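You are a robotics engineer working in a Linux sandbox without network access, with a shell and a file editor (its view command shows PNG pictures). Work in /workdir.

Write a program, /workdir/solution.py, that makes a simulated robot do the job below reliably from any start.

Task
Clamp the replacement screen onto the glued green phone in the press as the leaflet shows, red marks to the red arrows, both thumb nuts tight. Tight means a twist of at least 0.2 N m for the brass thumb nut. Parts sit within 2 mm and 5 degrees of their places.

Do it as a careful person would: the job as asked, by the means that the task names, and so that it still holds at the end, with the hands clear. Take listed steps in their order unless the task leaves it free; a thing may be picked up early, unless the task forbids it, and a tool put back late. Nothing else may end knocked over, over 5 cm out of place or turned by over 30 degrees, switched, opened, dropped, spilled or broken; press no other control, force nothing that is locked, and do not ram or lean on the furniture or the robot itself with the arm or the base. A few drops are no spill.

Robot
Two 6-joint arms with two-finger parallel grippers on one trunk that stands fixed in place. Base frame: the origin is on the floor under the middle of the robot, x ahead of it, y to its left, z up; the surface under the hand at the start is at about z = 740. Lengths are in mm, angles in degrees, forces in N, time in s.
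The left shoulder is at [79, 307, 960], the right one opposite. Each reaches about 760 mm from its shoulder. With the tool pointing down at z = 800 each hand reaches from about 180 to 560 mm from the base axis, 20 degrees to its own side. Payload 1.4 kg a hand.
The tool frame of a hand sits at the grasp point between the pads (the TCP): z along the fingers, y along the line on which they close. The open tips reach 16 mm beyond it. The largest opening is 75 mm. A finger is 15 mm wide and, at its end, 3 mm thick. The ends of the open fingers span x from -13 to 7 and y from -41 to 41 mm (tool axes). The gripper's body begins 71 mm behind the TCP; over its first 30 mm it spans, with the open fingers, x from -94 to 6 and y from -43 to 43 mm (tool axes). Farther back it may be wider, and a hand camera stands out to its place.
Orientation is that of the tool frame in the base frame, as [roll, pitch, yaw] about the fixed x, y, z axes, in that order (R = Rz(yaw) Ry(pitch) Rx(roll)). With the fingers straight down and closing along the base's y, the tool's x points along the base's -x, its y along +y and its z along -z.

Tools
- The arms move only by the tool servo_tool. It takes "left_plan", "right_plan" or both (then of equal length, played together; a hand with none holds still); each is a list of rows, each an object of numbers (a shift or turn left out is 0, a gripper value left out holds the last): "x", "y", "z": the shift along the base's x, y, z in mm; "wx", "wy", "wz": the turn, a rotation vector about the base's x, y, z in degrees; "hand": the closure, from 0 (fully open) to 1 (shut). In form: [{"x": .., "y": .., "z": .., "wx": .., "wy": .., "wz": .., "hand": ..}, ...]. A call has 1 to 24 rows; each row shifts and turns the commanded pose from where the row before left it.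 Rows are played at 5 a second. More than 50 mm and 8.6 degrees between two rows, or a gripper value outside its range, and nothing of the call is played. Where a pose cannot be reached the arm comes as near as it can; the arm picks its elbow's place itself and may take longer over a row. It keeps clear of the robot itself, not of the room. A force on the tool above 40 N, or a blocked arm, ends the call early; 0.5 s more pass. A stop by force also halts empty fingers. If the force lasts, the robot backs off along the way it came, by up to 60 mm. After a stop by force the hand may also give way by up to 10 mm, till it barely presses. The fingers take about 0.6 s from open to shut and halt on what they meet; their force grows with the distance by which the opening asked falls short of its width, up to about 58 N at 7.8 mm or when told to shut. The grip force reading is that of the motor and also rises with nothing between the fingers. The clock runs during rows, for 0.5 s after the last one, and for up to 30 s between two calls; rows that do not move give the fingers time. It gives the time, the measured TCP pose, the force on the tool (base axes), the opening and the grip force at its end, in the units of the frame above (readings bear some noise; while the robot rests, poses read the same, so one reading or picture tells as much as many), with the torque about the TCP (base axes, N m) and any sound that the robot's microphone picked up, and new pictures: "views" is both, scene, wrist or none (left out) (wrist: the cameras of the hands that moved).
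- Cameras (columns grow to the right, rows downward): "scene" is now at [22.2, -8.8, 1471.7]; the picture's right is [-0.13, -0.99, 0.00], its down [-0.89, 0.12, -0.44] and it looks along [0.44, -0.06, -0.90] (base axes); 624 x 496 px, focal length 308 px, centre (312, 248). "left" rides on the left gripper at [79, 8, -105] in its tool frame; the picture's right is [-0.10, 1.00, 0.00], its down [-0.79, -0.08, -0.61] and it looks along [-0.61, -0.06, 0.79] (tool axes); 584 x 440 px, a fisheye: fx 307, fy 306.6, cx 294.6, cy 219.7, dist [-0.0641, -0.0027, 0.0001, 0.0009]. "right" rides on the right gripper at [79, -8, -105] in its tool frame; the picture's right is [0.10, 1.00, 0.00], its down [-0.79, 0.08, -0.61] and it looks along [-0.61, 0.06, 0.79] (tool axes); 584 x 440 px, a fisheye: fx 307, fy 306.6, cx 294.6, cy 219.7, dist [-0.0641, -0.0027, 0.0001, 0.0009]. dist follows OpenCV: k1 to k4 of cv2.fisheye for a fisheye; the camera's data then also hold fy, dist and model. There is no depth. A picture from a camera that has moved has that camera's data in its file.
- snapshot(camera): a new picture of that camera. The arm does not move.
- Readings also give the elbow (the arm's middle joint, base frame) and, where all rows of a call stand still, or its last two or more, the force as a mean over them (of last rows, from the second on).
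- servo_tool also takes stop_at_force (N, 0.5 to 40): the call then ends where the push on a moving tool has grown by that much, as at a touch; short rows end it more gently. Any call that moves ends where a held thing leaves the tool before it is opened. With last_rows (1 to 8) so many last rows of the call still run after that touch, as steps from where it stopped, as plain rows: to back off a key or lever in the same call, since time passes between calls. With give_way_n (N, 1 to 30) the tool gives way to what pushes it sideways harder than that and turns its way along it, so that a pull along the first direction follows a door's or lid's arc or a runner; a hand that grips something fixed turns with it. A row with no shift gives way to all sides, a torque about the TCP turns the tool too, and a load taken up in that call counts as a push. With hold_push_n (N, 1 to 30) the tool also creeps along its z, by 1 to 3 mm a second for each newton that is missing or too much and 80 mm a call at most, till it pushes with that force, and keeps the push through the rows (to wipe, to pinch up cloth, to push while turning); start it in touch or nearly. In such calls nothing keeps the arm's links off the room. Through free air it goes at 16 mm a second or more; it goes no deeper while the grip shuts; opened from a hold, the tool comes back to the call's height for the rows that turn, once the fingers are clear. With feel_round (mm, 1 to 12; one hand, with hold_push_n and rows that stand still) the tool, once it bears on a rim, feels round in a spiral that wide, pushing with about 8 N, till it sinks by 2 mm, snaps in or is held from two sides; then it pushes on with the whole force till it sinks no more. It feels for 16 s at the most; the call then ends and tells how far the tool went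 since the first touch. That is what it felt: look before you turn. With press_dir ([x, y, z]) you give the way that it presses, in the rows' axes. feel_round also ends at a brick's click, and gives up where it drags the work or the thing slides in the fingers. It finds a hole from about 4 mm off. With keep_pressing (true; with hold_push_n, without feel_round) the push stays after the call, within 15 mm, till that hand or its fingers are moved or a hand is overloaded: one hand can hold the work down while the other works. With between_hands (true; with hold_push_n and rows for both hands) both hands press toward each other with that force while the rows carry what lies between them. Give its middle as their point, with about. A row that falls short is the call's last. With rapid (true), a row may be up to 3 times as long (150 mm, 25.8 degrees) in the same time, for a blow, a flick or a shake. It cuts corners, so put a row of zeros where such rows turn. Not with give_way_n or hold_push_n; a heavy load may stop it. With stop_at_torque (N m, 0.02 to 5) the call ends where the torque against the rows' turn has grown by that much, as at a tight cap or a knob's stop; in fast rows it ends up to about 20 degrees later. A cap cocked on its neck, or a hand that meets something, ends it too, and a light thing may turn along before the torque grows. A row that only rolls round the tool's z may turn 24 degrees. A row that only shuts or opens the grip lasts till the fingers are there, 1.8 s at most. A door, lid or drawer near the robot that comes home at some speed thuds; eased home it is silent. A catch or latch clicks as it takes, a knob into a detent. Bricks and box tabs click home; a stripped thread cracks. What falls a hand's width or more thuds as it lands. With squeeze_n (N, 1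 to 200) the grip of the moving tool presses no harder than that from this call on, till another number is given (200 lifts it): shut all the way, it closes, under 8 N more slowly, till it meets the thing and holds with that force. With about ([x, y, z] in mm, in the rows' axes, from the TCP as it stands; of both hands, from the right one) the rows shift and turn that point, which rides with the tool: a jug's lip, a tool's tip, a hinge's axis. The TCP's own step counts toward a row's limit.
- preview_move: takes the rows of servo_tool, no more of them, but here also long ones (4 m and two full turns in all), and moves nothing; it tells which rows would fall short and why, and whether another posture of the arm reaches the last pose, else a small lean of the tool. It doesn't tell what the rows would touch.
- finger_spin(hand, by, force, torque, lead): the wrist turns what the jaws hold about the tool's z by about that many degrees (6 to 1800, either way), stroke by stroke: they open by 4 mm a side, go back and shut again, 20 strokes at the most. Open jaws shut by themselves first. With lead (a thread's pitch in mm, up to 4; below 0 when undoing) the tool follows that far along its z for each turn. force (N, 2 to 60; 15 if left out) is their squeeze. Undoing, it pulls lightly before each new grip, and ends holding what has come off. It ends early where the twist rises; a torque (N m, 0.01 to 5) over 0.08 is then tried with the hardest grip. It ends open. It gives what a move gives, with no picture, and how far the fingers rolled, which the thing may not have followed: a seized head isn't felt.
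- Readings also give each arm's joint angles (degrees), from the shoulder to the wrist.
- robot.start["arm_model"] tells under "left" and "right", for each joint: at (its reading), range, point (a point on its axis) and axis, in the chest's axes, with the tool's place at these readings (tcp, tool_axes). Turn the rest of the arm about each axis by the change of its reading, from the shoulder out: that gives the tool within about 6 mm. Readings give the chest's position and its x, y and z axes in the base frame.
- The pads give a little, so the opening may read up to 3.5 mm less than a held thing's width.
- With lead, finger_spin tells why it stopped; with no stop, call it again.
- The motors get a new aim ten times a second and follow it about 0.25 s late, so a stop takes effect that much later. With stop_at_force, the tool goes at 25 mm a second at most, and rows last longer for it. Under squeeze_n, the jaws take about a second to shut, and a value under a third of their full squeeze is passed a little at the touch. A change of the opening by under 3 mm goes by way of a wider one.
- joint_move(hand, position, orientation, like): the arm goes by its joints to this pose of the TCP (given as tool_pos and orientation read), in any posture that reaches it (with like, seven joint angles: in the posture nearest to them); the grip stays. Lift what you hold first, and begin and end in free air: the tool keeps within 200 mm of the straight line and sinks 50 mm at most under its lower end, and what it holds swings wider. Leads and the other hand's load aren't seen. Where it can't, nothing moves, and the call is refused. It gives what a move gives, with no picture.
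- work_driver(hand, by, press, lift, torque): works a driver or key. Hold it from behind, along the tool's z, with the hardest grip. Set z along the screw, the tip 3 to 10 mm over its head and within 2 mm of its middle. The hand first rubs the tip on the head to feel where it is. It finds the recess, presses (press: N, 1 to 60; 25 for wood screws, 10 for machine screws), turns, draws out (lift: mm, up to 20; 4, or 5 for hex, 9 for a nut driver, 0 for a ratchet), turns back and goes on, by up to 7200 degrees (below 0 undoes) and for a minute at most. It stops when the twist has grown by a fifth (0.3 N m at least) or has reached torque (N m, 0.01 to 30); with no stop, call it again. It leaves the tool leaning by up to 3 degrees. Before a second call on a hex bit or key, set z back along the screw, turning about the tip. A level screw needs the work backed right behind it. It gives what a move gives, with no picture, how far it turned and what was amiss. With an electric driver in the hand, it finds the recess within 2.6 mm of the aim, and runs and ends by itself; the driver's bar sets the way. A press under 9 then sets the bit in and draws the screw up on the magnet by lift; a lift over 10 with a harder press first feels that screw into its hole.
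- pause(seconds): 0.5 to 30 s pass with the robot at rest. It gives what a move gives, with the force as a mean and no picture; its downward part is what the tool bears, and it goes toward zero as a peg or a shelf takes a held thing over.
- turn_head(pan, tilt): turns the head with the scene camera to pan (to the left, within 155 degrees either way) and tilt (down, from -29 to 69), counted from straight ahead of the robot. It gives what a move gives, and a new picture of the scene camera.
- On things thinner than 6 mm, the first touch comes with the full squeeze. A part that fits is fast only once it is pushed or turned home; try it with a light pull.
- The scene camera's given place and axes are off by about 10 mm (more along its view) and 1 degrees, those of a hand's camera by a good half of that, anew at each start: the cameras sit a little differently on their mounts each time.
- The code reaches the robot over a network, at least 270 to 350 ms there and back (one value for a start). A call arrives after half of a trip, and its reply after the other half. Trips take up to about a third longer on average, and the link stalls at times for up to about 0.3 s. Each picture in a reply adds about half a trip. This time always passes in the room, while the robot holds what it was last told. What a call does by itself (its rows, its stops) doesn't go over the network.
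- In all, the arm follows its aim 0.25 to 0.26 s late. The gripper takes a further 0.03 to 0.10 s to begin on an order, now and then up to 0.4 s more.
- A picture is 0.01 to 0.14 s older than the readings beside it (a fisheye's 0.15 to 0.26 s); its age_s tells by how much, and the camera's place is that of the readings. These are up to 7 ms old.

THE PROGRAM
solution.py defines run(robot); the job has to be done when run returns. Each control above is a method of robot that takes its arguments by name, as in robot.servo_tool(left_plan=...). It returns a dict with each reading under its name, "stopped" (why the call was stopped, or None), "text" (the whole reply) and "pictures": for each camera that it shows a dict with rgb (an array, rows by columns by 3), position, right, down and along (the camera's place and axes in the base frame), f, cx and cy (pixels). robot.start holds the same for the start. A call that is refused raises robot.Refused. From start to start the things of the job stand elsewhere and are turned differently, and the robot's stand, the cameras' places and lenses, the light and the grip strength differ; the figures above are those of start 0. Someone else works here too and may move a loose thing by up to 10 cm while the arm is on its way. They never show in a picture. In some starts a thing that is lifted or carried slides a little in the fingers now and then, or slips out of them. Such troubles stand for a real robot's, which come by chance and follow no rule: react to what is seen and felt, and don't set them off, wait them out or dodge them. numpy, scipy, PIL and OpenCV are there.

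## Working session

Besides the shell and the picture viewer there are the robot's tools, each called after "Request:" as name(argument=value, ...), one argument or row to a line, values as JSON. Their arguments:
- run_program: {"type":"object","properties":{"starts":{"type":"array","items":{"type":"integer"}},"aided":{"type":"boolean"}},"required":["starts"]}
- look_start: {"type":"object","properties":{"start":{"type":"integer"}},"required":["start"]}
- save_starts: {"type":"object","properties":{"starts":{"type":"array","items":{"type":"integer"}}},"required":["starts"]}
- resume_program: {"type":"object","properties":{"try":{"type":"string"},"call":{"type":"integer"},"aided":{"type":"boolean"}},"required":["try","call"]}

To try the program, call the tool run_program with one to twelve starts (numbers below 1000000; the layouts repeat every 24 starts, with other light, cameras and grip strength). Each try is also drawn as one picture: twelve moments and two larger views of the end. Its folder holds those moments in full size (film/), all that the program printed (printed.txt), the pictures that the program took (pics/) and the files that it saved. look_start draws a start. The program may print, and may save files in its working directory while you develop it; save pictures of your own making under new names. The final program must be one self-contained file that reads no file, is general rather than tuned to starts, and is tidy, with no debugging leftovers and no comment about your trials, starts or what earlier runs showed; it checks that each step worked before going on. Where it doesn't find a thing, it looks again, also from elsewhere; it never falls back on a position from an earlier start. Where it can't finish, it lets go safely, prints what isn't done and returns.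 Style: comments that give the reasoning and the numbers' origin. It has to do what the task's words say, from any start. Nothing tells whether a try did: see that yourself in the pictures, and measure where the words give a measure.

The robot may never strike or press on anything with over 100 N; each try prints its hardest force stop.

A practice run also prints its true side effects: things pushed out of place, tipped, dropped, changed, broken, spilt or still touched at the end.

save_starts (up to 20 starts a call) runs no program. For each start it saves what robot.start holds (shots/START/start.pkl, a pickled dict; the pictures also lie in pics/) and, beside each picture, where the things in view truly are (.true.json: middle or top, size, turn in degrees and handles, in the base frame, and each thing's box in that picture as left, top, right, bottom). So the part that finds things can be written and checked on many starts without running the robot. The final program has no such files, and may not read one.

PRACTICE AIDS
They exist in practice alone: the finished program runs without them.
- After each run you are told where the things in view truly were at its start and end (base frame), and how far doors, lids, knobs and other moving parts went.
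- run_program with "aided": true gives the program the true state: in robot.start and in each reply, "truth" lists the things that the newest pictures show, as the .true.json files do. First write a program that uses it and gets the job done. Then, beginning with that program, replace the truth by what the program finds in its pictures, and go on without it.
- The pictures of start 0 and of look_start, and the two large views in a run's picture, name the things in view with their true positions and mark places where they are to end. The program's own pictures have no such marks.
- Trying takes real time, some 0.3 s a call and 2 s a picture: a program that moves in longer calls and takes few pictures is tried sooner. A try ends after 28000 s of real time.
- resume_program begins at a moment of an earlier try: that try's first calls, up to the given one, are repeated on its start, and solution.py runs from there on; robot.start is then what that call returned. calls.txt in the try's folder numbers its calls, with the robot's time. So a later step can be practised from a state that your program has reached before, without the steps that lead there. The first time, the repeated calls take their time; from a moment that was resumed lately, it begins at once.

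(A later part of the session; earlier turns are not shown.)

Request:
run_program(
  starts=[119,120,121,122,123,124,125,126,127,128,129,130],
)

```text
start 119: the program ran to its end; ended at 965 s after 457 calls; force stops 0; side effects: none; picture: runs/059_start119/film.png
truly, at the start (base frame, mm): glued green phone middle [482.0, 300.0, 757.0], turned -77.0 degrees; replacement screen middle [575.0, 322.0, 754.0], turned -77.0 degrees; yellow rubber pad middle [534.0, -311.0, 756.0], turned -97.0 degrees; blue pressure plate middle [622.0, -322.0, 757.0], turned -97.0 degrees; brass thumb nut middle [376.0, 46.0, 747.0], turned 161.0 degrees; brass thumb nut middle [401.0, -122.0, 747.0], turned 78.0 degrees; grey screen board middle [527.0, 311.0, 746.0], turned -77.0 degrees; black press board middle [538.0, -312.0, 747.0], turned -97.0 degrees
truly, at the end (base frame, mm): glued green phone middle [547.0, 26.0, 758.0], turned -92.0 degrees; replacement screen middle [547.0, 26.0, 760.0], turned -92.0 degrees; yellow rubber pad middle [547.0, 25.0, 764.0], turned -92.0 degrees; blue pressure plate middle [547.0, 25.0, 771.0], turned -92.0 degrees; brass thumb nut middle [549.0, 103.0, 783.0], turned 125.0 degrees; brass thumb nut middle [545.0, -53.0, 783.0], turned 27.0 degrees; black press board middle [520.0, -310.0, 747.0], turned -97.0 degrees; grey screen board middle [527.0, 311.0, 746.0], turned -77.0 degrees
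The screen is clamped onto the phone and both nuts are tight.

start 120: the program ran to its end; ended at 1139 s after 505 calls; force stops 0; side effects: none; picture: runs/059_start120/film.png
truly, at the start (base frame, mm): glued green phone middle [439.0, 298.0, 757.0], turned -120.0 degrees; replacement screen middle [522.0, 250.0, 754.0], turned -120.0 degrees; yellow rubber pad middle [415.0, -297.0, 756.0], turned -68.0 degrees; blue pressure plate middle [496.0, -263.0, 757.0], turned -68.0 degrees; brass thumb nut middle [411.0, -393.0, 753.0], turned 101.0 degrees; brass thumb nut middle [365.0, -57.0, 747.0], turned -20.0 degrees; screen press base middle [465.0, -20.0, 765.0], turned -90.0 degrees; black press board middle [418.0, -295.0, 747.0], turned -68.0 degrees; grey screen board middle [479.0, 275.0, 746.0], turned -120.0 degrees
truly, at the end (base frame, mm): glued green phone middle [453.0, -9.0, 758.0], turned -89.0 degrees; replacement screen middle [453.0, -9.0, 760.0], turned -88.0 degrees; yellow rubber pad middle [453.0, -10.0, 764.0], turned -89.0 degrees; blue pressure plate middle [453.0, -10.0, 771.0], turned -89.0 degrees; brass thumb nut middle [451.0, 68.0, 783.0], turned 107.0 degrees; brass thumb nut middle [455.0, -87.0, 783.0], turned -80.0 degrees; black press board middle [418.0, -295.0, 747.0], turned -68.0 degrees; grey screen board middle [479.0, 275.0, 746.0], turned -120.0 degrees
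Looking again, since a move ended early (stopped in row 7 (right hand): the held thing left the tool; the commanded pose is now the measured one).
Looking again, since a move ended early (stopped in row 13 (right hand): the held thing left the tool; the commanded pose is now the measured one).
Looking again, since a move ended early (stopped in row 10 (right hand): the held thing left the tool; the commanded pose is now the measured one).
The screen is clamped onto the phone and both nuts are tight.

start 121: the program ran to its end; ended at 1125 s after 533 calls; force stops 0; side effects: none; picture: runs/059_start121/film.png
truly, at the start (base frame, mm): glued green phone middle [486.0, 288.0, 757.0], turned -70.0 degrees; replacement screen middle [576.0, 322.0, 754.0], turned -70.0 degrees; yellow rubber pad middle [572.0, -336.0, 756.0], turned -100.0 degrees; blue pressure plate middle [659.0, -350.0, 757.0], turned -100.0 degrees; brass thumb nut middle [399.0, -197.0, 747.0], turned -81.0 degrees; brass thumb nut middle [382.0, -411.0, 747.0], turned 89.0 degrees; grey screen board middle [529.0, 304.0, 746.0], turned -70.0 degrees; black press board middle [576.0, -336.0, 747.0], turned -100.0 degrees
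truly, at the end (base frame, mm): glued green phone middle [552.0, -21.0, 758.0], turned -89.0 degrees; replacement screen middle [552.0, -20.0, 760.0], turned -89.0 degrees; yellow rubber pad middle [553.0, -21.0, 764.0], turned -90.0 degrees; blue pressure plate middle [552.0, -21.0, 771.0], turned -90.0 degrees; brass thumb nut middle [551.0, 57.0, 783.0], turned -107.0 degrees; brass thumb nut middle [553.0, -99.0, 783.0], turned 82.0 degrees; grey screen board middle [529.0, 304.0, 746.0], turned -70.0 degrees; black press board middle [563.0, -338.0, 747.0], turned -99.0 degrees
The screen is clamped onto the phone and both nuts are tight.

start 122: the program ran to its end; ended at 1245 s after 560 calls; force stops 0; side effects: none; picture: runs/059_start122/film.png
truly, at the start (base frame, mm): glued green phone middle [450.0, 147.0, 757.0], turned -79.0 degrees; replacement screen middle [544.0, 165.0, 754.0], turned -79.0 degrees; yellow rubber pad middle [399.0, -442.0, 756.0], turned -101.0 degrees; blue pressure plate middle [485.0, -459.0, 757.0], turned -101.0 degrees; brass thumb nut middle [369.0, -33.0, 747.0], turned 141.0 degrees; brass thumb nut middle [585.0, -456.0, 747.0], turned -159.0 degrees; black press board middle [403.0, -443.0, 747.0], turned -101.0 degrees; grey screen board middle [495.0, 155.0, 746.0], turned -79.0 degrees
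truly, at the end (base frame, mm): glued green phone middle [444.0, -107.0, 758.0], turned -92.0 degrees; replacement screen middle [444.0, -106.0, 760.0], turned -92.0 degrees; yellow rubber pad middle [444.0, -107.0, 764.0], turned -93.0 degrees; blue pressure plate middle [444.0, -107.0, 771.0], turned -92.0 degrees; brass thumb nut middle [441.0, -185.0, 783.0], turned 130.0 degrees; brass thumb nut middle [447.0, -29.0, 783.0], turned -152.0 degrees; black press board middle [411.0, -435.0, 747.0], turned -103.0 degrees; grey screen board middle [495.0, 155.0, 746.0], turned -79.0 degrees; screen press base middle [444.0, -107.0, 765.0], turned -92.0 degrees
Looking again, since a move ended early (stopped in row 12 (right hand): the held thing left the tool; the commanded pose is now the measured one).
Looking again, since a move ended early (stopped in row 18 (right hand): the held thing left the tool; the commanded pose is now the measured one).
Looking again, since a nut had to be turned over.
The screen is clamped onto the phone and both nuts are tight.

start 123: the program ran to its end; ended at 1116 s after 503 calls; force stops 0; side effects: none; picture: runs/059_start123/film.png
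truly, at the start (base frame, mm): glued green phone middle [517.0, 293.0, 757.0], turned -72.0 degrees; replacement screen middle [608.0, 323.0, 754.0], turned -72.0 degrees; yellow rubber pad middle [504.0, -297.0, 756.0], turned -78.0 degrees; blue pressure plate middle [590.0, -279.0, 757.0], turned -78.0 degrees; brass thumb nut middle [327.0, 9.0, 747.0], turned 137.0 degrees; brass thumb nut middle [655.0, -24.0, 747.0], turned -43.0 degrees; grey screen board middle [561.0, 307.0, 746.0], turned -72.0 degrees; screen press base middle [515.0, 30.0, 765.0], turned -90.0 degrees; black press board middle [508.0, -296.0, 747.0], turned -78.0 degrees
truly, at the end (base frame, mm): glued green phone middle [503.0, 23.0, 758.0], turned -89.0 degrees; replacement screen middle [503.0, 23.0, 760.0], turned -89.0 degrees; yellow rubber pad middle [504.0, 23.0, 764.0], turned -89.0 degrees; blue pressure plate middle [503.0, 22.0, 771.0], turned -89.0 degrees; brass thumb nut middle [504.0, -55.0, 783.0], turned 69.0 degrees; brass thumb nut middle [502.0, 101.0, 783.0], turned -104.0 degrees; black press board middle [483.0, -300.0, 747.0], turned -78.0 degrees; grey screen board middle [546.0, 307.0, 746.0], turned -72.0 degrees
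Looking again, since what lies at [694.  56.] is out of reach.
The screen is clamped onto the phone and both nuts are tight.

start 124: the program ran to its end; ended at 964 s after 454 calls; force stops 0; side effects: none; picture: runs/059_start124/film.png
truly, at the start (base frame, mm): glued green phone middle [446.0, 310.0, 757.0], turned -75.0 degrees; replacement screen middle [539.0, 335.0, 754.0], turned -75.0 degrees; yellow rubber pad middle [489.0, -268.0, 756.0], turned -82.0 degrees; blue pressure plate middle [577.0, -255.0, 757.0], turned -82.0 degrees; brass thumb nut middle [387.0, -101.0, 747.0], turned -45.0 degrees; brass thumb nut middle [445.0, 79.0, 747.0], turned -19.0 degrees; grey screen board middle [490.0, 322.0, 746.0], turned -75.0 degrees; screen press base middle [565.0, 30.0, 765.0], turned -90.0 degrees; black press board middle [493.0, -267.0, 747.0], turned -82.0 degrees
truly, at the end (base frame, mm): glued green phone middle [547.0, 30.0, 758.0], turned -89.0 degrees; replacement screen middle [547.0, 30.0, 760.0], turned -89.0 degrees; yellow rubber pad middle [547.0, 30.0, 764.0], turned -89.0 degrees; blue pressure plate middle [547.0, 29.0, 771.0], turned -89.0 degrees; brass thumb nut middle [548.0, -48.0, 783.0], turned -95.0 degrees; brass thumb nut middle [545.0, 108.0, 783.0], turned -64.0 degrees; grey screen board middle [490.0, 322.0, 746.0], turned -75.0 degrees; black press board middle [493.0, -267.0, 747.0], turned -82.0 degrees
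The screen is clamped onto the phone and both nuts are tight.

start 125: the program ran to its end; ended at 1098 s after 523 calls; force stops 0; side effects: none; picture: runs/059_start125/film.png
truly, at the start (base frame, mm): glued green phone middle [493.0, 303.0, 757.0], turned -121.0 degrees; replacement screen middle [575.0, 253.0, 754.0], turned -121.0 degrees; yellow rubber pad middle [536.0, -227.0, 756.0], turned -84.0 degrees; blue pressure plate middle [624.0, -219.0, 757.0], turned -84.0 degrees; brass thumb nut middle [364.0, -331.0, 747.0], turned -52.0 degrees; brass thumb nut middle [367.0, -156.0, 747.0], turned 17.0 degrees; screen press base middle [515.0, 30.0, 765.0], turned -90.0 degrees; grey screen board middle [533.0, 279.0, 746.0], turned -121.0 degrees; black press board middle [540.0, -227.0, 747.0], turned -84.0 degrees
truly, at the end (base frame, mm): glued green phone middle [493.0, 22.0, 758.0], turned -89.0 degrees; replacement screen middle [494.0, 23.0, 760.0], turned -89.0 degrees; yellow rubber pad middle [493.0, 22.0, 764.0], turned -89.0 degrees; blue pressure plate middle [494.0, 22.0, 771.0], turned -89.0 degrees; brass thumb nut middle [495.0, -56.0, 783.0], turned -65.0 degrees; brass thumb nut middle [492.0, 100.0, 783.0], turned -9.0 degrees; grey screen board middle [533.0, 279.0, 746.0], turned -121.0 degrees; black press board middle [526.0, -234.0, 747.0], turned -85.0 degrees
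The screen is clamped onto the phone and both nuts are tight.

start 126: the program ran to its end; ended at 1121 s after 524 calls; force stops 0; side effects: none; picture: runs/059_start126/film.png
truly, at the start (base frame, mm): glued green phone middle [376.0, 351.0, 757.0], turned -86.0 degrees; replacement screen middle [472.0, 357.0, 754.0], turned -86.0 degrees; yellow rubber pad middle [549.0, -232.0, 756.0], turned -87.0 degrees; blue pressure plate middle [636.0, -227.0, 757.0], turned -87.0 degrees; brass thumb nut middle [616.0, 117.0, 747.0], turned -88.0 degrees; brass thumb nut middle [399.0, 80.0, 747.0], turned 22.0 degrees; screen press base middle [515.0, 80.0, 765.0], turned -90.0 degrees; grey screen board middle [422.0, 354.0, 746.0], turned -86.0 degrees; black press board middle [553.0, -232.0, 747.0], turned -87.0 degrees
truly, at the end (base frame, mm): glued green phone middle [501.0, 69.0, 758.0], turned -91.0 degrees; replacement screen middle [501.0, 69.0, 760.0], turned -91.0 degrees; yellow rubber pad middle [500.0, 69.0, 764.0], turned -91.0 degrees; blue pressure plate middle [500.0, 69.0, 771.0], turned -90.0 degrees; brass thumb nut middle [501.0, 147.0, 783.0], turned -141.0 degrees; brass thumb nut middle [500.0, -9.0, 783.0], turned -125.0 degrees; grey screen board middle [422.0, 354.0, 746.0], turned -86.0 degrees; black press board middle [533.0, -230.0, 747.0], turned -86.0 degrees
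The screen is clamped onto the phone and both nuts are tight.

start 127: the program ran to its end; ended at 954 s after 421 calls; force stops 0; side effects: none; picture: runs/059_start127/film.png
truly, at the start (base frame, mm): glued green phone middle [398.0, 274.0, 757.0], turned -83.0 degrees; replacement screen middle [493.0, 285.0, 754.0], turned -83.0 degrees; yellow rubber pad middle [377.0, -193.0, 756.0], turned -89.0 degrees; blue pressure plate middle [465.0, -192.0, 757.0], turned -89.0 degrees; brass thumb nut middle [319.0, 104.0, 747.0], turned -78.0 degrees; brass thumb nut middle [545.0, -358.0, 747.0], turned 98.0 degrees; grey screen board middle [443.0, 279.0, 746.0], turned -83.0 degrees; screen press base middle [465.0, 30.0, 765.0], turned -90.0 degrees; black press board middle [381.0, -193.0, 747.0], turned -89.0 degrees
truly, at the end (base frame, mm): glued green phone middle [443.0, 33.0, 758.0], turned -91.0 degrees; replacement screen middle [443.0, 33.0, 760.0], turned -91.0 degrees; yellow rubber pad middle [444.0, 32.0, 764.0], turned -91.0 degrees; blue pressure plate middle [444.0, 32.0, 771.0], turned -91.0 degrees; brass thumb nut middle [442.0, -45.0, 783.0], turned -157.0 degrees; brass thumb nut middle [446.0, 111.0, 783.0], turned 104.0 degrees; grey screen board middle [443.0, 279.0, 746.0], turned -83.0 degrees; black press board middle [381.0, -193.0, 747.0], turned -89.0 degrees
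Looking again, since a move ended early (stopped in row 11 (right hand): the held thing left the tool; the commanded pose is now the measured one).
The screen is clamped onto the phone and both nuts are tight.

start 128: the program ran to its end; ended at 1238 s after 540 calls; force stops 0; side effects: none; picture: runs/059_start128/film.png
truly, at the start (base frame, mm): glued green phone middle [461.0, 229.0, 757.0], turned -125.0 degrees; replacement screen middle [539.0, 173.0, 754.0], turned -125.0 degrees; yellow rubber pad middle [451.0, -442.0, 756.0], turned -82.0 degrees; blue pressure plate middle [538.0, -429.0, 757.0], turned -82.0 degrees; brass thumb nut middle [335.0, -89.0, 747.0], turned -75.0 degrees; brass thumb nut middle [632.0, -384.0, 747.0], turned -91.0 degrees; screen press base middle [515.0, -120.0, 765.0], turned -90.0 degrees; black press board middle [455.0, -441.0, 747.0], turned -82.0 degrees; grey screen board middle [498.0, 202.0, 746.0], turned -125.0 degrees
truly, at the end (base frame, mm): glued green phone middle [504.0, -106.0, 758.0], turned -87.0 degrees; replacement screen middle [504.0, -106.0, 760.0], turned -87.0 degrees; yellow rubber pad middle [504.0, -106.0, 764.0], turned -87.0 degrees; blue pressure plate middle [504.0, -106.0, 771.0], turned -87.0 degrees; brass thumb nut middle [508.0, -183.0, 783.0], turned -139.0 degrees; brass thumb nut middle [501.0, -28.0, 783.0], turned -79.0 degrees; black press board middle [455.0, -441.0, 747.0], turned -82.0 degrees; grey screen board middle [498.0, 202.0, 746.0], turned -125.0 degrees
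Looking again, since a move ended early (stopped in row 10 (left hand): the held thing left the tool; the commanded pose is now the measured one).
Looking again, since a move ended early (stopped in row 9 (left hand): the held thing left the tool; the commanded pose is now the measured one).
Looking again, since the screen has not settled in its place.
Looking again, since the fingers shut to 0 mm, not on the screen.
The screen is clamped onto the phone and both nuts are tight.

start 129: the program ran to its end; ended at 1228 s after 559 calls; force stops 0; side effects: none; picture: runs/059_start129/film.png
truly, at the start (base frame, mm): glued green phone middle [501.0, 179.0, 757.0], turned -68.0 degrees; replacement screen middle [590.0, 214.0, 754.0], turned -68.0 degrees; yellow rubber pad middle [569.0, -376.0, 756.0], turned -97.0 degrees; blue pressure plate middle [657.0, -386.0, 757.0], turned -97.0 degrees; brass thumb nut middle [459.0, -157.0, 747.0], turned 43.0 degrees; brass thumb nut middle [529.0, -463.0, 753.0], turned -40.0 degrees; grey screen board middle [544.0, 196.0, 746.0], turned -68.0 degrees; black press board middle [573.0, -376.0, 747.0], turned -97.0 degrees
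truly, at the end (base frame, mm): glued green phone middle [598.0, -110.0, 758.0], turned -89.0 degrees; replacement screen middle [598.0, -111.0, 760.0], turned -89.0 degrees; yellow rubber pad middle [599.0, -110.0, 764.0], turned -89.0 degrees; blue pressure plate middle [598.0, -110.0, 771.0], turned -89.0 degrees; brass thumb nut middle [599.0, -188.0, 783.0], turned 1.0 degrees; brass thumb nut middle [597.0, -32.0, 783.0], turned -22.0 degrees; black press board middle [561.0, -379.0, 747.0], turned -95.0 degrees; grey screen board middle [542.0, 195.0, 746.0], turned -68.0 degrees
Looking again, since the fingers shut to 0 mm, not on the screen.
The screen is clamped onto the phone and both nuts are tight.

start 130: the program ran to its end; ended at 1069 s after 487 calls; force stops 0; side effects: none; picture: runs/059_start130/film.png
truly, at the start (base frame, mm): glued green phone middle [435.0, 142.0, 757.0], turned -86.0 degrees; replacement screen middle [531.0, 149.0, 754.0], turned -86.0 degrees; yellow rubber pad middle [429.0, -425.0, 756.0], turned -90.0 degrees; blue pressure plate middle [517.0, -425.0, 757.0], turned -90.0 degrees; brass thumb nut middle [266.0, -356.0, 747.0], turned 10.0 degrees; brass thumb nut middle [755.0, -369.0, 747.0], turned 40.0 degrees; screen press base middle [465.0, -120.0, 765.0], turned -90.0 degrees; grey screen board middle [481.0, 145.0, 746.0], turned -86.0 degrees; black press board middle [433.0, -425.0, 747.0], turned -90.0 degrees
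truly, at the end (base frame, mm): glued green phone middle [451.0, -107.0, 758.0], turned -89.0 degrees; replacement screen middle [451.0, -107.0, 760.0], turned -89.0 degrees; yellow rubber pad middle [450.0, -107.0, 764.0], turned -89.0 degrees; blue pressure plate middle [450.0, -107.0, 771.0], turned -89.0 degrees; brass thumb nut middle [451.0, -185.0, 783.0], turned -13.0 degrees; brass thumb nut middle [449.0, -29.0, 783.0], turned 36.0 degrees; black press board middle [433.0, -425.0, 747.0], turned -90.0 degrees; grey screen board middle [481.0, 145.0, 746.0], turned -86.0 degrees; screen press base middle [450.0, -107.0, 765.0], turned -89.0 degrees
Looking again, since a move ended early (stopped in row 14 (right hand): the held thing left the tool; the commanded pose is now the measured one).
The screen is clamped onto the phone and both nuts are tight.
```

```bash
cd /workdir && cmp solution.py final_v1.py && wc solution.py && ls runs | tail -15 && ls runs/059_start130 && sed -n 1,60p solution.py
```

```text
 1752 11720 91829 solution.py
058_start116
058_start117
058_start118
059_start119
059_start120
059_start121
059_start122
059_start123
059_start124
059_start125
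059_start126
059_start127
059_start128
059_start129
059_start130
calls.txt
film
film.png
pics
printed.txt
solution.py
"""Clamps the replacement screen onto the glued phone in the press.

The order is the leaflet's: phone into the brackets, screen onto the phone (red marks to the red
arrows), rubber pad, pressure plate over the studs, both thumb nuts on, and tightened in turn.

The scene camera finds the things to within a centimetre or two. The arms are soft and their readings
are some degrees off, so the last millimetres are steered by the hand cameras: outlines of known
size are fitted to a picture that shows both the held part and the press. Where the press or a board
stands too far out for an upright hand, it is drawn near, and pushed back at the end.

Each step checks its result and raises Trouble if that is amiss. The hands are then freed, the bench
is looked at afresh, and the work goes on from whatever is still to do.

Lengths are in mm, angles in degrees, forces in N and twists in N m.
"""
import itertools
from collections import namedtuple

import cv2
import numpy as np
from scipy.spatial.transform import Rotation


class Trouble(Exception):
    """A step did not work out; the text says what was seen or felt."""


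# ---------------------------------------------------------------- poses
# A pose is a 4x4 matrix. A "step" is six numbers: a shift (mm) and a rotation vector (degrees).

def pose(place=(0, 0, 0), axes=np.eye(3)):
    m = np.eye(4)
    m[:3, :3], m[:3, 3] = axes, place
    return m


def shift(x=0.0, y=0.0, z=0.0):
    return pose((x, y, z))


def turn(axis, degrees):
    c, s = np.cos(np.radians(degrees)), np.sin(np.radians(degrees))
    i, j = {'x': (1, 2), 'y': (2, 0), 'z': (0, 1)}[axis]
    m = np.eye(4)
    m[i, i], m[i, j], m[j, i], m[j, j] = c, -s, s, c
    return m


def inv(m):
    return pose(-m[:3, :3].T @ m[:3, 3], m[:3, :3].T)


def carry(m, points):
    return np.asarray(points, float) @ m[:3, :3].T + m[:3, 3]


def from_step(step):
    return pose(step[:3], Rotation.from_rotvec(step[3:], degrees=True).as_matrix())
```

View /workdir/runs/059_start130/film.png

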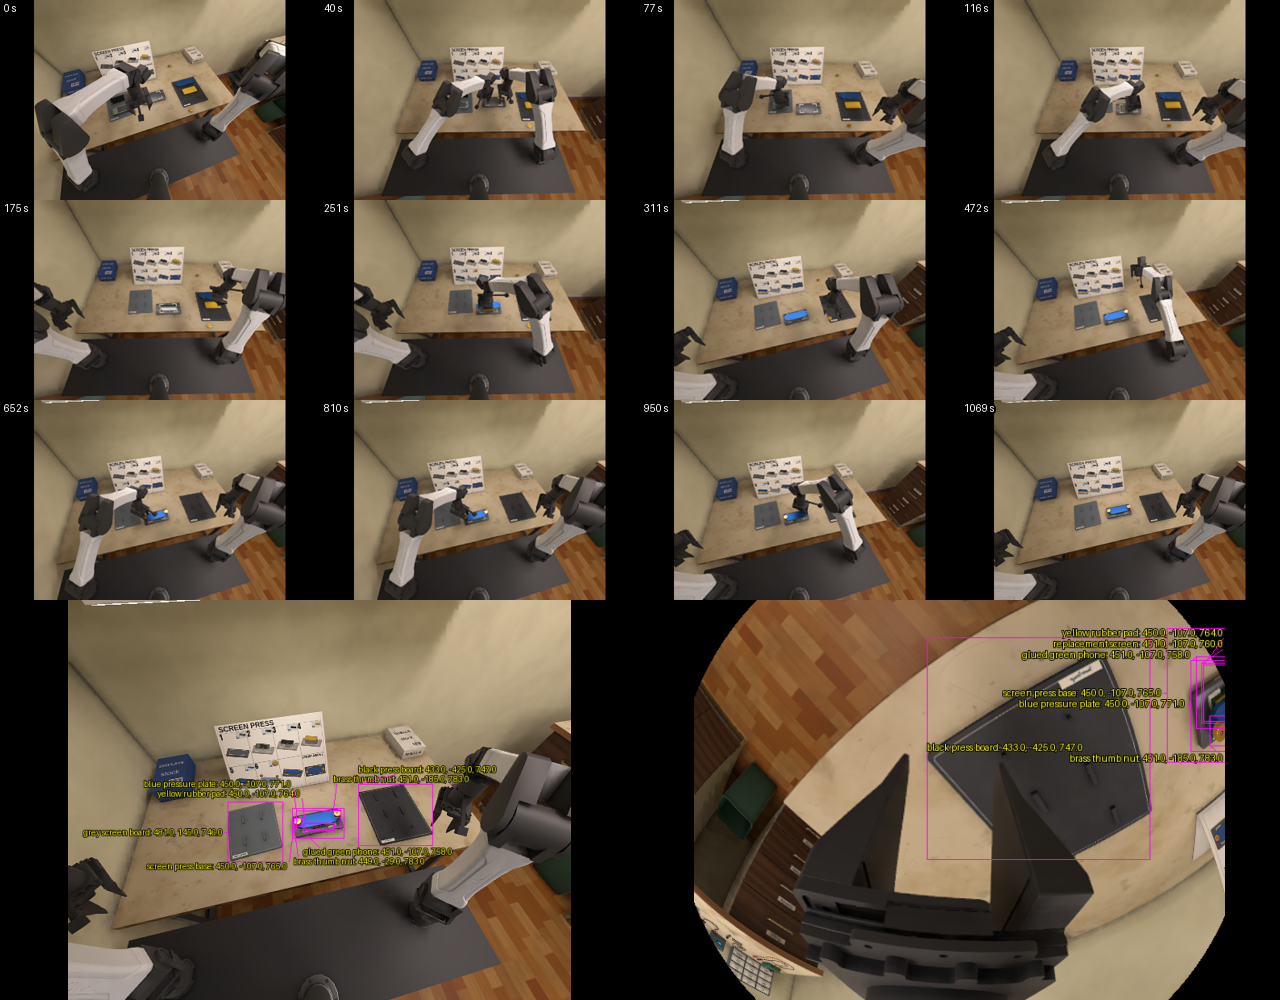

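Request:
run_program(
  starts=[131,132,133,134,135,136,137,138,139,140,141,142],
)

```text
start 131: the program ran to its end; ended at 1002 s after 470 calls; force stops 0; side effects: none; picture: runs/060_start131/film.png
truly, at the start (base frame, mm): glued green phone middle [373.0, 252.0, 757.0], turned -93.0 degrees; replacement screen middle [469.0, 247.0, 754.0], turned -93.0 degrees; yellow rubber pad middle [441.0, -392.0, 756.0], turned -86.0 degrees; blue pressure plate middle [529.0, -386.0, 757.0], turned -86.0 degrees; brass thumb nut middle [359.0, -115.0, 747.0], turned -97.0 degrees; brass thumb nut middle [711.0, -318.0, 747.0], turned -79.0 degrees; black press board middle [445.0, -392.0, 747.0], turned -86.0 degrees; grey screen board middle [419.0, 250.0, 746.0], turned -93.0 degrees; screen press base middle [515.0, -70.0, 765.0], turned -90.0 degrees
truly, at the end (base frame, mm): glued green phone middle [508.0, -51.0, 758.0], turned -89.0 degrees; replacement screen middle [509.0, -51.0, 760.0], turned -89.0 degrees; yellow rubber pad middle [508.0, -51.0, 764.0], turned -88.0 degrees; blue pressure plate middle [507.0, -52.0, 771.0], turned -90.0 degrees; brass thumb nut middle [509.0, -129.0, 783.0], turned -171.0 degrees; brass thumb nut middle [507.0, 27.0, 783.0], turned -83.0 degrees; black press board middle [445.0, -392.0, 747.0], turned -86.0 degrees; grey screen board middle [419.0, 250.0, 746.0], turned -93.0 degrees
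The screen is clamped onto the phone and both nuts are tight.

start 132: the program ran to its end; ended at 1028 s after 471 calls; force stops 0; side effects: none; picture: runs/060_start132/film.png
truly, at the start (base frame, mm): glued green phone middle [513.0, 319.0, 757.0], turned -125.0 degrees; replacement screen middle [591.0, 264.0, 754.0], turned -125.0 degrees; yellow rubber pad middle [450.0, -256.0, 756.0], turned -89.0 degrees; blue pressure plate middle [538.0, -254.0, 757.0], turned -89.0 degrees; brass thumb nut middle [651.0, -134.0, 747.0], turned 48.0 degrees; brass thumb nut middle [391.0, -108.0, 747.0], turned -13.0 degrees; black press board middle [454.0, -256.0, 747.0], turned -89.0 degrees; screen press base middle [515.0, 30.0, 765.0], turned -90.0 degrees; grey screen board middle [550.0, 293.0, 746.0], turned -125.0 degrees
truly, at the end (base frame, mm): glued green phone middle [496.0, 19.0, 758.0], turned -90.0 degrees; replacement screen middle [496.0, 19.0, 760.0], turned -90.0 degrees; yellow rubber pad middle [496.0, 19.0, 764.0], turned -89.0 degrees; blue pressure plate middle [496.0, 19.0, 771.0], turned -89.0 degrees; brass thumb nut middle [496.0, 97.0, 783.0], turned 26.0 degrees; brass thumb nut middle [497.0, -59.0, 783.0], turned -67.0 degrees; black press board middle [457.0, -249.0, 747.0], turned -90.0 degrees; grey screen board middle [550.0, 293.0, 746.0], turned -125.0 degrees
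The screen is clamped onto the phone and both nuts are tight.

start 133: the program ran to its end; ended at 1241 s after 561 calls; force stops 0; side effects: none; picture: runs/060_start133/film.png
truly, at the start (base frame, mm): glued green phone middle [476.0, 347.0, 757.0], turned -80.0 degrees; replacement screen middle [571.0, 364.0, 754.0], turned -80.0 degrees; yellow rubber pad middle [444.0, -248.0, 756.0], turned -81.0 degrees; blue pressure plate middle [531.0, -234.0, 757.0], turned -81.0 degrees; brass thumb nut middle [544.0, -59.0, 747.0], turned -108.0 degrees; brass thumb nut middle [342.0, -53.0, 747.0], turned 155.0 degrees; black press board middle [448.0, -248.0, 747.0], turned -81.0 degrees; grey screen board middle [521.0, 355.0, 746.0], turned -80.0 degrees
truly, at the end (base frame, mm): glued green phone middle [503.0, 65.0, 758.0], turned -91.0 degrees; replacement screen middle [503.0, 65.0, 760.0], turned -91.0 degrees; yellow rubber pad middle [504.0, 65.0, 764.0], turned -91.0 degrees; blue pressure plate middle [503.0, 64.0, 771.0], turned -91.0 degrees; brass thumb nut middle [504.0, 143.0, 783.0], turned -139.0 degrees; brass thumb nut middle [501.0, -13.0, 783.0], turned 91.0 degrees; grey screen board middle [521.0, 355.0, 746.0], turned -80.0 degrees; black press board middle [448.0, -248.0, 747.0], turned -81.0 degrees
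Looking again, since the nut is not where it was expected.
Looking again, since a move ended early (stopped in row 12 (left hand): the held thing left the tool; the commanded pose is now the measured one).
Looking again, since a move ended early (stopped in row 9 (left hand): the held thing left the tool; the commanded pose is now the measured one).
Looking again, since a move ended early (stopped in row 10 (right hand): the held thing left the tool; the commanded pose is now the measured one).
Looking again, since the pad has not settled in its place.
The screen is clamped onto the phone and both nuts are tight.

start 134: the program ran to its end; ended at 979 s after 455 calls; force stops 0; side effects: none; picture: runs/060_start134/film.png
truly, at the start (base frame, mm): glued green phone middle [444.0, 286.0, 757.0], turned -110.0 degrees; replacement screen middle [534.0, 252.0, 754.0], turned -110.0 degrees; yellow rubber pad middle [525.0, -329.0, 756.0], turned -99.0 degrees; blue pressure plate middle [612.0, -343.0, 757.0], turned -99.0 degrees; brass thumb nut middle [347.0, -83.0, 747.0], turned 46.0 degrees; brass thumb nut middle [340.0, -234.0, 747.0], turned 178.0 degrees; black press board middle [529.0, -329.0, 747.0], turned -99.0 degrees; screen press base middle [515.0, -20.0, 765.0], turned -90.0 degrees; grey screen board middle [487.0, 270.0, 746.0], turned -110.0 degrees
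truly, at the end (base frame, mm): glued green phone middle [498.0, -18.0, 758.0], turned -88.0 degrees; replacement screen middle [498.0, -18.0, 760.0], turned -88.0 degrees; yellow rubber pad middle [497.0, -18.0, 764.0], turned -88.0 degrees; blue pressure plate middle [498.0, -18.0, 771.0], turned -88.0 degrees; brass thumb nut middle [500.0, -96.0, 783.0], turned -18.0 degrees; brass thumb nut middle [495.0, 60.0, 783.0], turned 166.0 degrees; grey screen board middle [487.0, 270.0, 746.0], turned -110.0 degrees; black press board middle [516.0, -327.0, 747.0], turned -99.0 degrees
The screen is clamped onto the phone and both nuts are tight.

start 135: the program ran to its end; ended at 982 s after 458 calls; force stops 0; side effects: none; picture: runs/060_start135/film.png
truly, at the start (base frame, mm): glued green phone middle [416.0, 218.0, 757.0], turned -106.0 degrees; replacement screen middle [509.0, 193.0, 754.0], turned -106.0 degrees; yellow rubber pad middle [548.0, -384.0, 756.0], turned -91.0 degrees; blue pressure plate middle [636.0, -385.0, 757.0], turned -91.0 degrees; brass thumb nut middle [358.0, -401.0, 747.0], turned 26.0 degrees; brass thumb nut middle [506.0, -236.0, 747.0], turned 19.0 degrees; screen press base middle [515.0, -70.0, 765.0], turned -90.0 degrees; grey screen board middle [461.0, 206.0, 746.0], turned -106.0 degrees; black press board middle [552.0, -384.0, 747.0], turned -91.0 degrees
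truly, at the end (base frame, mm): glued green phone middle [506.0, -56.0, 758.0], turned -88.0 degrees; replacement screen middle [506.0, -55.0, 760.0], turned -88.0 degrees; yellow rubber pad middle [505.0, -56.0, 764.0], turned -88.0 degrees; blue pressure plate middle [505.0, -56.0, 771.0], turned -88.0 degrees; brass thumb nut middle [503.0, 22.0, 783.0], turned 41.0 degrees; brass thumb nut middle [508.0, -134.0, 783.0], turned -11.0 degrees; black press board middle [536.0, -382.0, 747.0], turned -90.0 degrees; grey screen board middle [461.0, 206.0, 746.0], turned -106.0 degrees
The screen is clamped onto the phone and both nuts are tight.

start 136: the program ran to its end; ended at 1317 s after 445 calls; force stops 0; side effects: none; picture: runs/060_start136/film.png
truly, at the start (base frame, mm): glued green phone middle [492.0, 300.0, 757.0], turned -102.0 degrees; replacement screen middle [586.0, 281.0, 754.0], turned -102.0 degrees; yellow rubber pad middle [480.0, -279.0, 756.0], turned -94.0 degrees; blue pressure plate middle [567.0, -285.0, 757.0], turned -94.0 degrees; brass thumb nut middle [610.0, -110.0, 747.0], turned 39.0 degrees; brass thumb nut middle [370.0, -231.0, 753.0], turned -138.0 degrees; black press board middle [484.0, -279.0, 747.0], turned -94.0 degrees; screen press base middle [515.0, -20.0, 765.0], turned -90.0 degrees; grey screen board middle [537.0, 291.0, 746.0], turned -102.0 degrees
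truly, at the end (base frame, mm): glued green phone middle [463.0, 9.0, 758.0], turned -87.0 degrees; replacement screen middle [655.0, 278.0, 745.0], turned -84.0 degrees; yellow rubber pad middle [480.0, -279.0, 756.0], turned -94.0 degrees; blue pressure plate middle [567.0, -285.0, 757.0], turned -94.0 degrees; brass thumb nut middle [610.0, -110.0, 747.0], turned 39.0 degrees; brass thumb nut middle [370.0, -231.0, 753.0], turned -138.0 degrees; black press board middle [484.0, -279.0, 747.0], turned -94.0 degrees; grey screen board middle [513.0, 295.0, 746.0], turned -102.0 degrees
Looking again, since the fingers shut to 0 mm, not on the screen.
Looking again, since the fingers shut to 0 mm, not on the screen.
Looking again, since the fingers shut to 0 mm, not on the screen.
Looking again, since the screen lies out of reach.
Looking again, since the screen lies out of reach.
Looking again, since the screen lies out of reach.
Looking again, since the screen is not where it was expected.
Looking again, since the screen lies out of reach.
Looking again, since the screen lies out of reach.
Looking again, since the screen lies out of reach.
Looking again, since the screen lies out of reach.
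Looking again, since the screen lies out of reach.
Looking again, since the screen lies out of reach.
Looking again, since the screen lies out of reach.
Looking again, since the screen lies out of reach.
Looking again, since the screen lies out of reach.
Looking again, since the screen lies out of reach.
Looking again, since the screen lies out of reach.
Looking again, since the screen lies out of reach.
Looking again, since the screen lies out of reach.
Looking again, since the screen lies out of reach.
Looking again, since the screen lies out of reach.
Looking again, since the screen lies out of reach.
Looking again, since the screen lies out of reach.
Looking again, since the screen lies out of reach.
Not done: the screen is not in the press; the pad is not in the press; the plate is not in the press; the left stud has no nut; the right stud has no nut; the nuts are not tight.

start 137: the program ran to its end; ended at 1082 s after 490 calls; force stops 0; side effects: none; picture: runs/060_start137/film.png
truly, at the start (base frame, mm): glued green phone middle [486.0, 142.0, 757.0], turned -72.0 degrees; replacement screen middle [577.0, 172.0, 754.0], turned -72.0 degrees; yellow rubber pad middle [449.0, -444.0, 756.0], turned -95.0 degrees; blue pressure plate middle [537.0, -452.0, 757.0], turned -95.0 degrees; brass thumb nut middle [613.0, -158.0, 747.0], turned 8.0 degrees; brass thumb nut middle [342.0, -368.0, 753.0], turned -157.0 degrees; black press board middle [453.0, -445.0, 747.0], turned -95.0 degrees; screen press base middle [515.0, -120.0, 765.0], turned -90.0 degrees; grey screen board middle [529.0, 157.0, 746.0], turned -72.0 degrees
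truly, at the end (base frame, mm): glued green phone middle [498.0, -110.0, 758.0], turned -89.0 degrees; replacement screen middle [498.0, -110.0, 760.0], turned -88.0 degrees; yellow rubber pad middle [498.0, -110.0, 764.0], turned -89.0 degrees; blue pressure plate middle [497.0, -110.0, 771.0], turned -89.0 degrees; brass thumb nut middle [496.0, -32.0, 783.0], turned -17.0 degrees; brass thumb nut middle [500.0, -188.0, 783.0], turned -168.0 degrees; black press board middle [453.0, -445.0, 747.0], turned -95.0 degrees; grey screen board middle [514.0, 161.0, 746.0], turned -72.0 degrees
The screen is clamped onto the phone and both nuts are tight.

start 138: the program ran to its end; ended at 990 s after 454 calls; force stops 0; side effects: none; picture: runs/060_start138/film.png
truly, at the start (base frame, mm): glued green phone middle [478.0, 251.0, 757.0], turned -58.0 degrees; replacement screen middle [559.0, 303.0, 754.0], turned -58.0 degrees; yellow rubber pad middle [526.0, -327.0, 756.0], turned -113.0 degrees; blue pressure plate middle [606.0, -362.0, 757.0], turned -113.0 degrees; brass thumb nut middle [424.0, -95.0, 747.0], turned 79.0 degrees; brass thumb nut middle [459.0, -404.0, 753.0], turned 148.0 degrees; screen press base middle [515.0, -20.0, 765.0], turned -90.0 degrees; grey screen board middle [517.0, 276.0, 746.0], turned -58.0 degrees; black press board middle [529.0, -329.0, 747.0], turned -113.0 degrees
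truly, at the end (base frame, mm): glued green phone middle [497.0, -12.0, 758.0], turned -90.0 degrees; replacement screen middle [497.0, -12.0, 760.0], turned -90.0 degrees; yellow rubber pad middle [496.0, -12.0, 764.0], turned -91.0 degrees; blue pressure plate middle [496.0, -13.0, 771.0], turned -90.0 degrees; brass thumb nut middle [496.0, -91.0, 783.0], turned 25.0 degrees; brass thumb nut middle [497.0, 65.0, 783.0], turned 168.0 degrees; black press board middle [518.0, -323.0, 747.0], turned -115.0 degrees; grey screen board middle [517.0, 276.0, 746.0], turned -58.0 degrees
The screen is clamped onto the phone and both nuts are tight.

start 139: the program ran to its end; ended at 950 s after 449 calls; force stops 0; side effects: none; picture: runs/060_start139/film.png
truly, at the start (base frame, mm): glued green phone middle [407.0, 257.0, 757.0], turned -69.0 degrees; replacement screen middle [497.0, 291.0, 754.0], turned -69.0 degrees; yellow rubber pad middle [447.0, -283.0, 756.0], turned -87.0 degrees; blue pressure plate middle [535.0, -279.0, 757.0], turned -87.0 degrees; brass thumb nut middle [441.0, -123.0, 747.0], turned 120.0 degrees; brass thumb nut middle [565.0, -103.0, 747.0], turned 38.0 degrees; black press board middle [451.0, -283.0, 747.0], turned -87.0 degrees; screen press base middle [515.0, 30.0, 765.0], turned -90.0 degrees; grey screen board middle [450.0, 274.0, 746.0], turned -69.0 degrees
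truly, at the end (base frame, mm): glued green phone middle [501.0, 13.0, 758.0], turned -91.0 degrees; replacement screen middle [501.0, 13.0, 760.0], turned -91.0 degrees; yellow rubber pad middle [501.0, 13.0, 764.0], turned -91.0 degrees; blue pressure plate middle [502.0, 13.0, 771.0], turned -91.0 degrees; brass thumb nut middle [500.0, -65.0, 783.0], turned 77.0 degrees; brass thumb nut middle [503.0, 91.0, 783.0], turned 14.0 degrees; black press board middle [451.0, -283.0, 747.0], turned -87.0 degrees; grey screen board middle [450.0, 274.0, 746.0], turned -69.0 degrees
The screen is clamped onto the phone and both nuts are tight.

start 140: the program ran to its end; ended at 1211 s after 523 calls; force stops 0; side effects: none; picture: runs/060_start140/film.png
truly, at the start (base frame, mm): glued green phone middle [414.0, 343.0, 757.0], turned -71.0 degrees; replacement screen middle [505.0, 375.0, 754.0], turned -71.0 degrees; yellow rubber pad middle [501.0, -292.0, 756.0], turned -90.0 degrees; blue pressure plate middle [589.0, -292.0, 757.0], turned -90.0 degrees; brass thumb nut middle [388.0, -66.0, 747.0], turned -107.0 degrees; brass thumb nut middle [618.0, -118.0, 747.0], turned 145.0 degrees; screen press base middle [515.0, 30.0, 765.0], turned -90.0 degrees; black press board middle [505.0, -292.0, 747.0], turned -90.0 degrees; grey screen board middle [458.0, 358.0, 746.0], turned -71.0 degrees
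truly, at the end (base frame, mm): glued green phone middle [501.0, 23.0, 758.0], turned -89.0 degrees; replacement screen middle [501.0, 23.0, 760.0], turned -88.0 degrees; yellow rubber pad middle [501.0, 24.0, 764.0], turned -89.0 degrees; blue pressure plate middle [501.0, 23.0, 771.0], turned -89.0 degrees; brass thumb nut middle [503.0, -54.0, 783.0], turned -159.0 degrees; brass thumb nut middle [499.0, 102.0, 783.0], turned 127.0 degrees; grey screen board middle [458.0, 358.0, 746.0], turned -71.0 degrees; black press board middle [487.0, -291.0, 747.0], turned -90.0 degrees
Looking again, since the pad has not settled in its place.
Looking again, since the fingers shut to 0 mm, not on the pad.
The screen is clamped onto the phone and both nuts are tight.

start 141: the program ran to its end; ended at 1016 s after 455 calls; force stops 0; side effects: none; picture: runs/060_start141/film.png
truly, at the start (base frame, mm): glued green phone middle [424.0, 230.0, 757.0], turned -77.0 degrees; replacement screen middle [518.0, 251.0, 754.0], turned -77.0 degrees; yellow rubber pad middle [473.0, -413.0, 756.0], turned -90.0 degrees; blue pressure plate middle [561.0, -414.0, 757.0], turned -90.0 degrees; brass thumb nut middle [424.0, -309.0, 753.0], turned -21.0 degrees; brass thumb nut middle [584.0, -259.0, 747.0], turned -77.0 degrees; grey screen board middle [469.0, 240.0, 746.0], turned -77.0 degrees; black press board middle [477.0, -413.0, 747.0], turned -90.0 degrees; screen press base middle [515.0, -70.0, 765.0], turned -90.0 degrees
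truly, at the end (base frame, mm): glued green phone middle [504.0, -56.0, 758.0], turned -91.0 degrees; replacement screen middle [504.0, -56.0, 760.0], turned -91.0 degrees; yellow rubber pad middle [505.0, -55.0, 764.0], turned -91.0 degrees; blue pressure plate middle [504.0, -56.0, 771.0], turned -91.0 degrees; brass thumb nut middle [502.0, -133.0, 783.0], turned -47.0 degrees; brass thumb nut middle [506.0, 23.0, 783.0], turned -86.0 degrees; black press board middle [477.0, -413.0, 747.0], turned -90.0 degrees; grey screen board middle [469.0, 240.0, 746.0], turned -77.0 degrees
Looking again, since the nut is not where it was expected.
The screen is clamped onto the phone and both nuts are tight.

start 142: the program ran to its end; ended at 1579 s after 695 calls; force stops 1, the hardest at 40 N; side effects: none; picture: runs/060_start142/film.png
truly, at the start (base frame, mm): glued green phone middle [508.0, 224.0, 757.0], turned -54.0 degrees; replacement screen middle [586.0, 280.0, 754.0], turned -54.0 degrees; yellow rubber pad middle [481.0, -397.0, 756.0], turned -76.0 degrees; blue pressure plate middle [566.0, -375.0, 757.0], turned -76.0 degrees; brass thumb nut middle [351.0, -155.0, 747.0], turned 156.0 degrees; brass thumb nut middle [380.0, -214.0, 747.0], turned 150.0 degrees; black press board middle [485.0, -396.0, 747.0], turned -76.0 degrees; grey screen board middle [546.0, 251.0, 746.0], turned -54.0 degrees
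truly, at the end (base frame, mm): glued green phone middle [457.0, -22.0, 758.0], turned -87.0 degrees; replacement screen middle [457.0, -22.0, 760.0], turned -88.0 degrees; yellow rubber pad middle [526.0, -62.0, 758.0], turned -116.0 degrees; blue pressure plate middle [535.0, -21.0, 744.0], turned -84.0 degrees; brass thumb nut middle [352.0, -155.0, 747.0], turned 159.0 degrees; brass thumb nut middle [380.0, -214.0, 747.0], turned 150.0 degrees; black press board middle [485.0, -396.0, 747.0], turned -76.0 degrees; grey screen board middle [546.0, 251.0, 746.0], turned -54.0 degrees
Looking again, since a move ended early (stopped in row 9 (left hand): the held thing left the tool; the commanded pose is now the measured one).
Looking again, since a move ended early (stopped in row 11 (left hand): the held thing left the tool; the commanded pose is now the measured one).
Looking again, since a move ended early (stopped in row 15 (right hand): the held thing left the tool; the commanded pose is now the measured one).
Looking again, since a move ended early (stopped in row 5 (right hand): the held thing left the tool; the commanded pose is now the measured one).
Looking again, since a move ended early (stopped in row 8 (right hand): the held thing left the tool; the commanded pose is now the measured one).
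Looking again, since a move ended early (stopped in row 8 (right hand): the held thing left the tool; the commanded pose is now the measured one).
Looking again, since the fingers shut to 0 mm, not on the plate.
Looking again, since the fingers shut to 1 mm, not on the plate.
Looking again, since a move ended early (stopped in row 2 (right hand): the force on the tool passed its limit at 40 N (the readings are from after the stop); the commanded pose is now the measured one).
Looking again, since the plate had to be pushed clear.
Looking again, since the fingers shut to 0 mm, not on the plate.
Looking again, since the fingers shut to 0 mm, not on the plate.
Looking again, since the fingers shut to 1 mm, not on the plate.
Looking again, since the plate is not where it was expected.
Looking again, since the plate had to be pushed clear.
Looking again, since the fingers shut to 0 mm, not on the plate.
Looking again, since the plate is not where it was expected.
Looking again, since the nut's top is not where it was expected.
Looking again, since the press is not where it was expected.
Looking again, since the press is not where it was expected.
Looking again, since the press is not where it was expected.
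Looking again, since the press is not where it was expected.
Looking again, since the press is not where it was expected.
Looking again, since the press is not where it was expected.
Looking again, since the press is not where it was expected.
Not done: the left stud has no nut; the right stud has no nut; the nuts are not tight.
```

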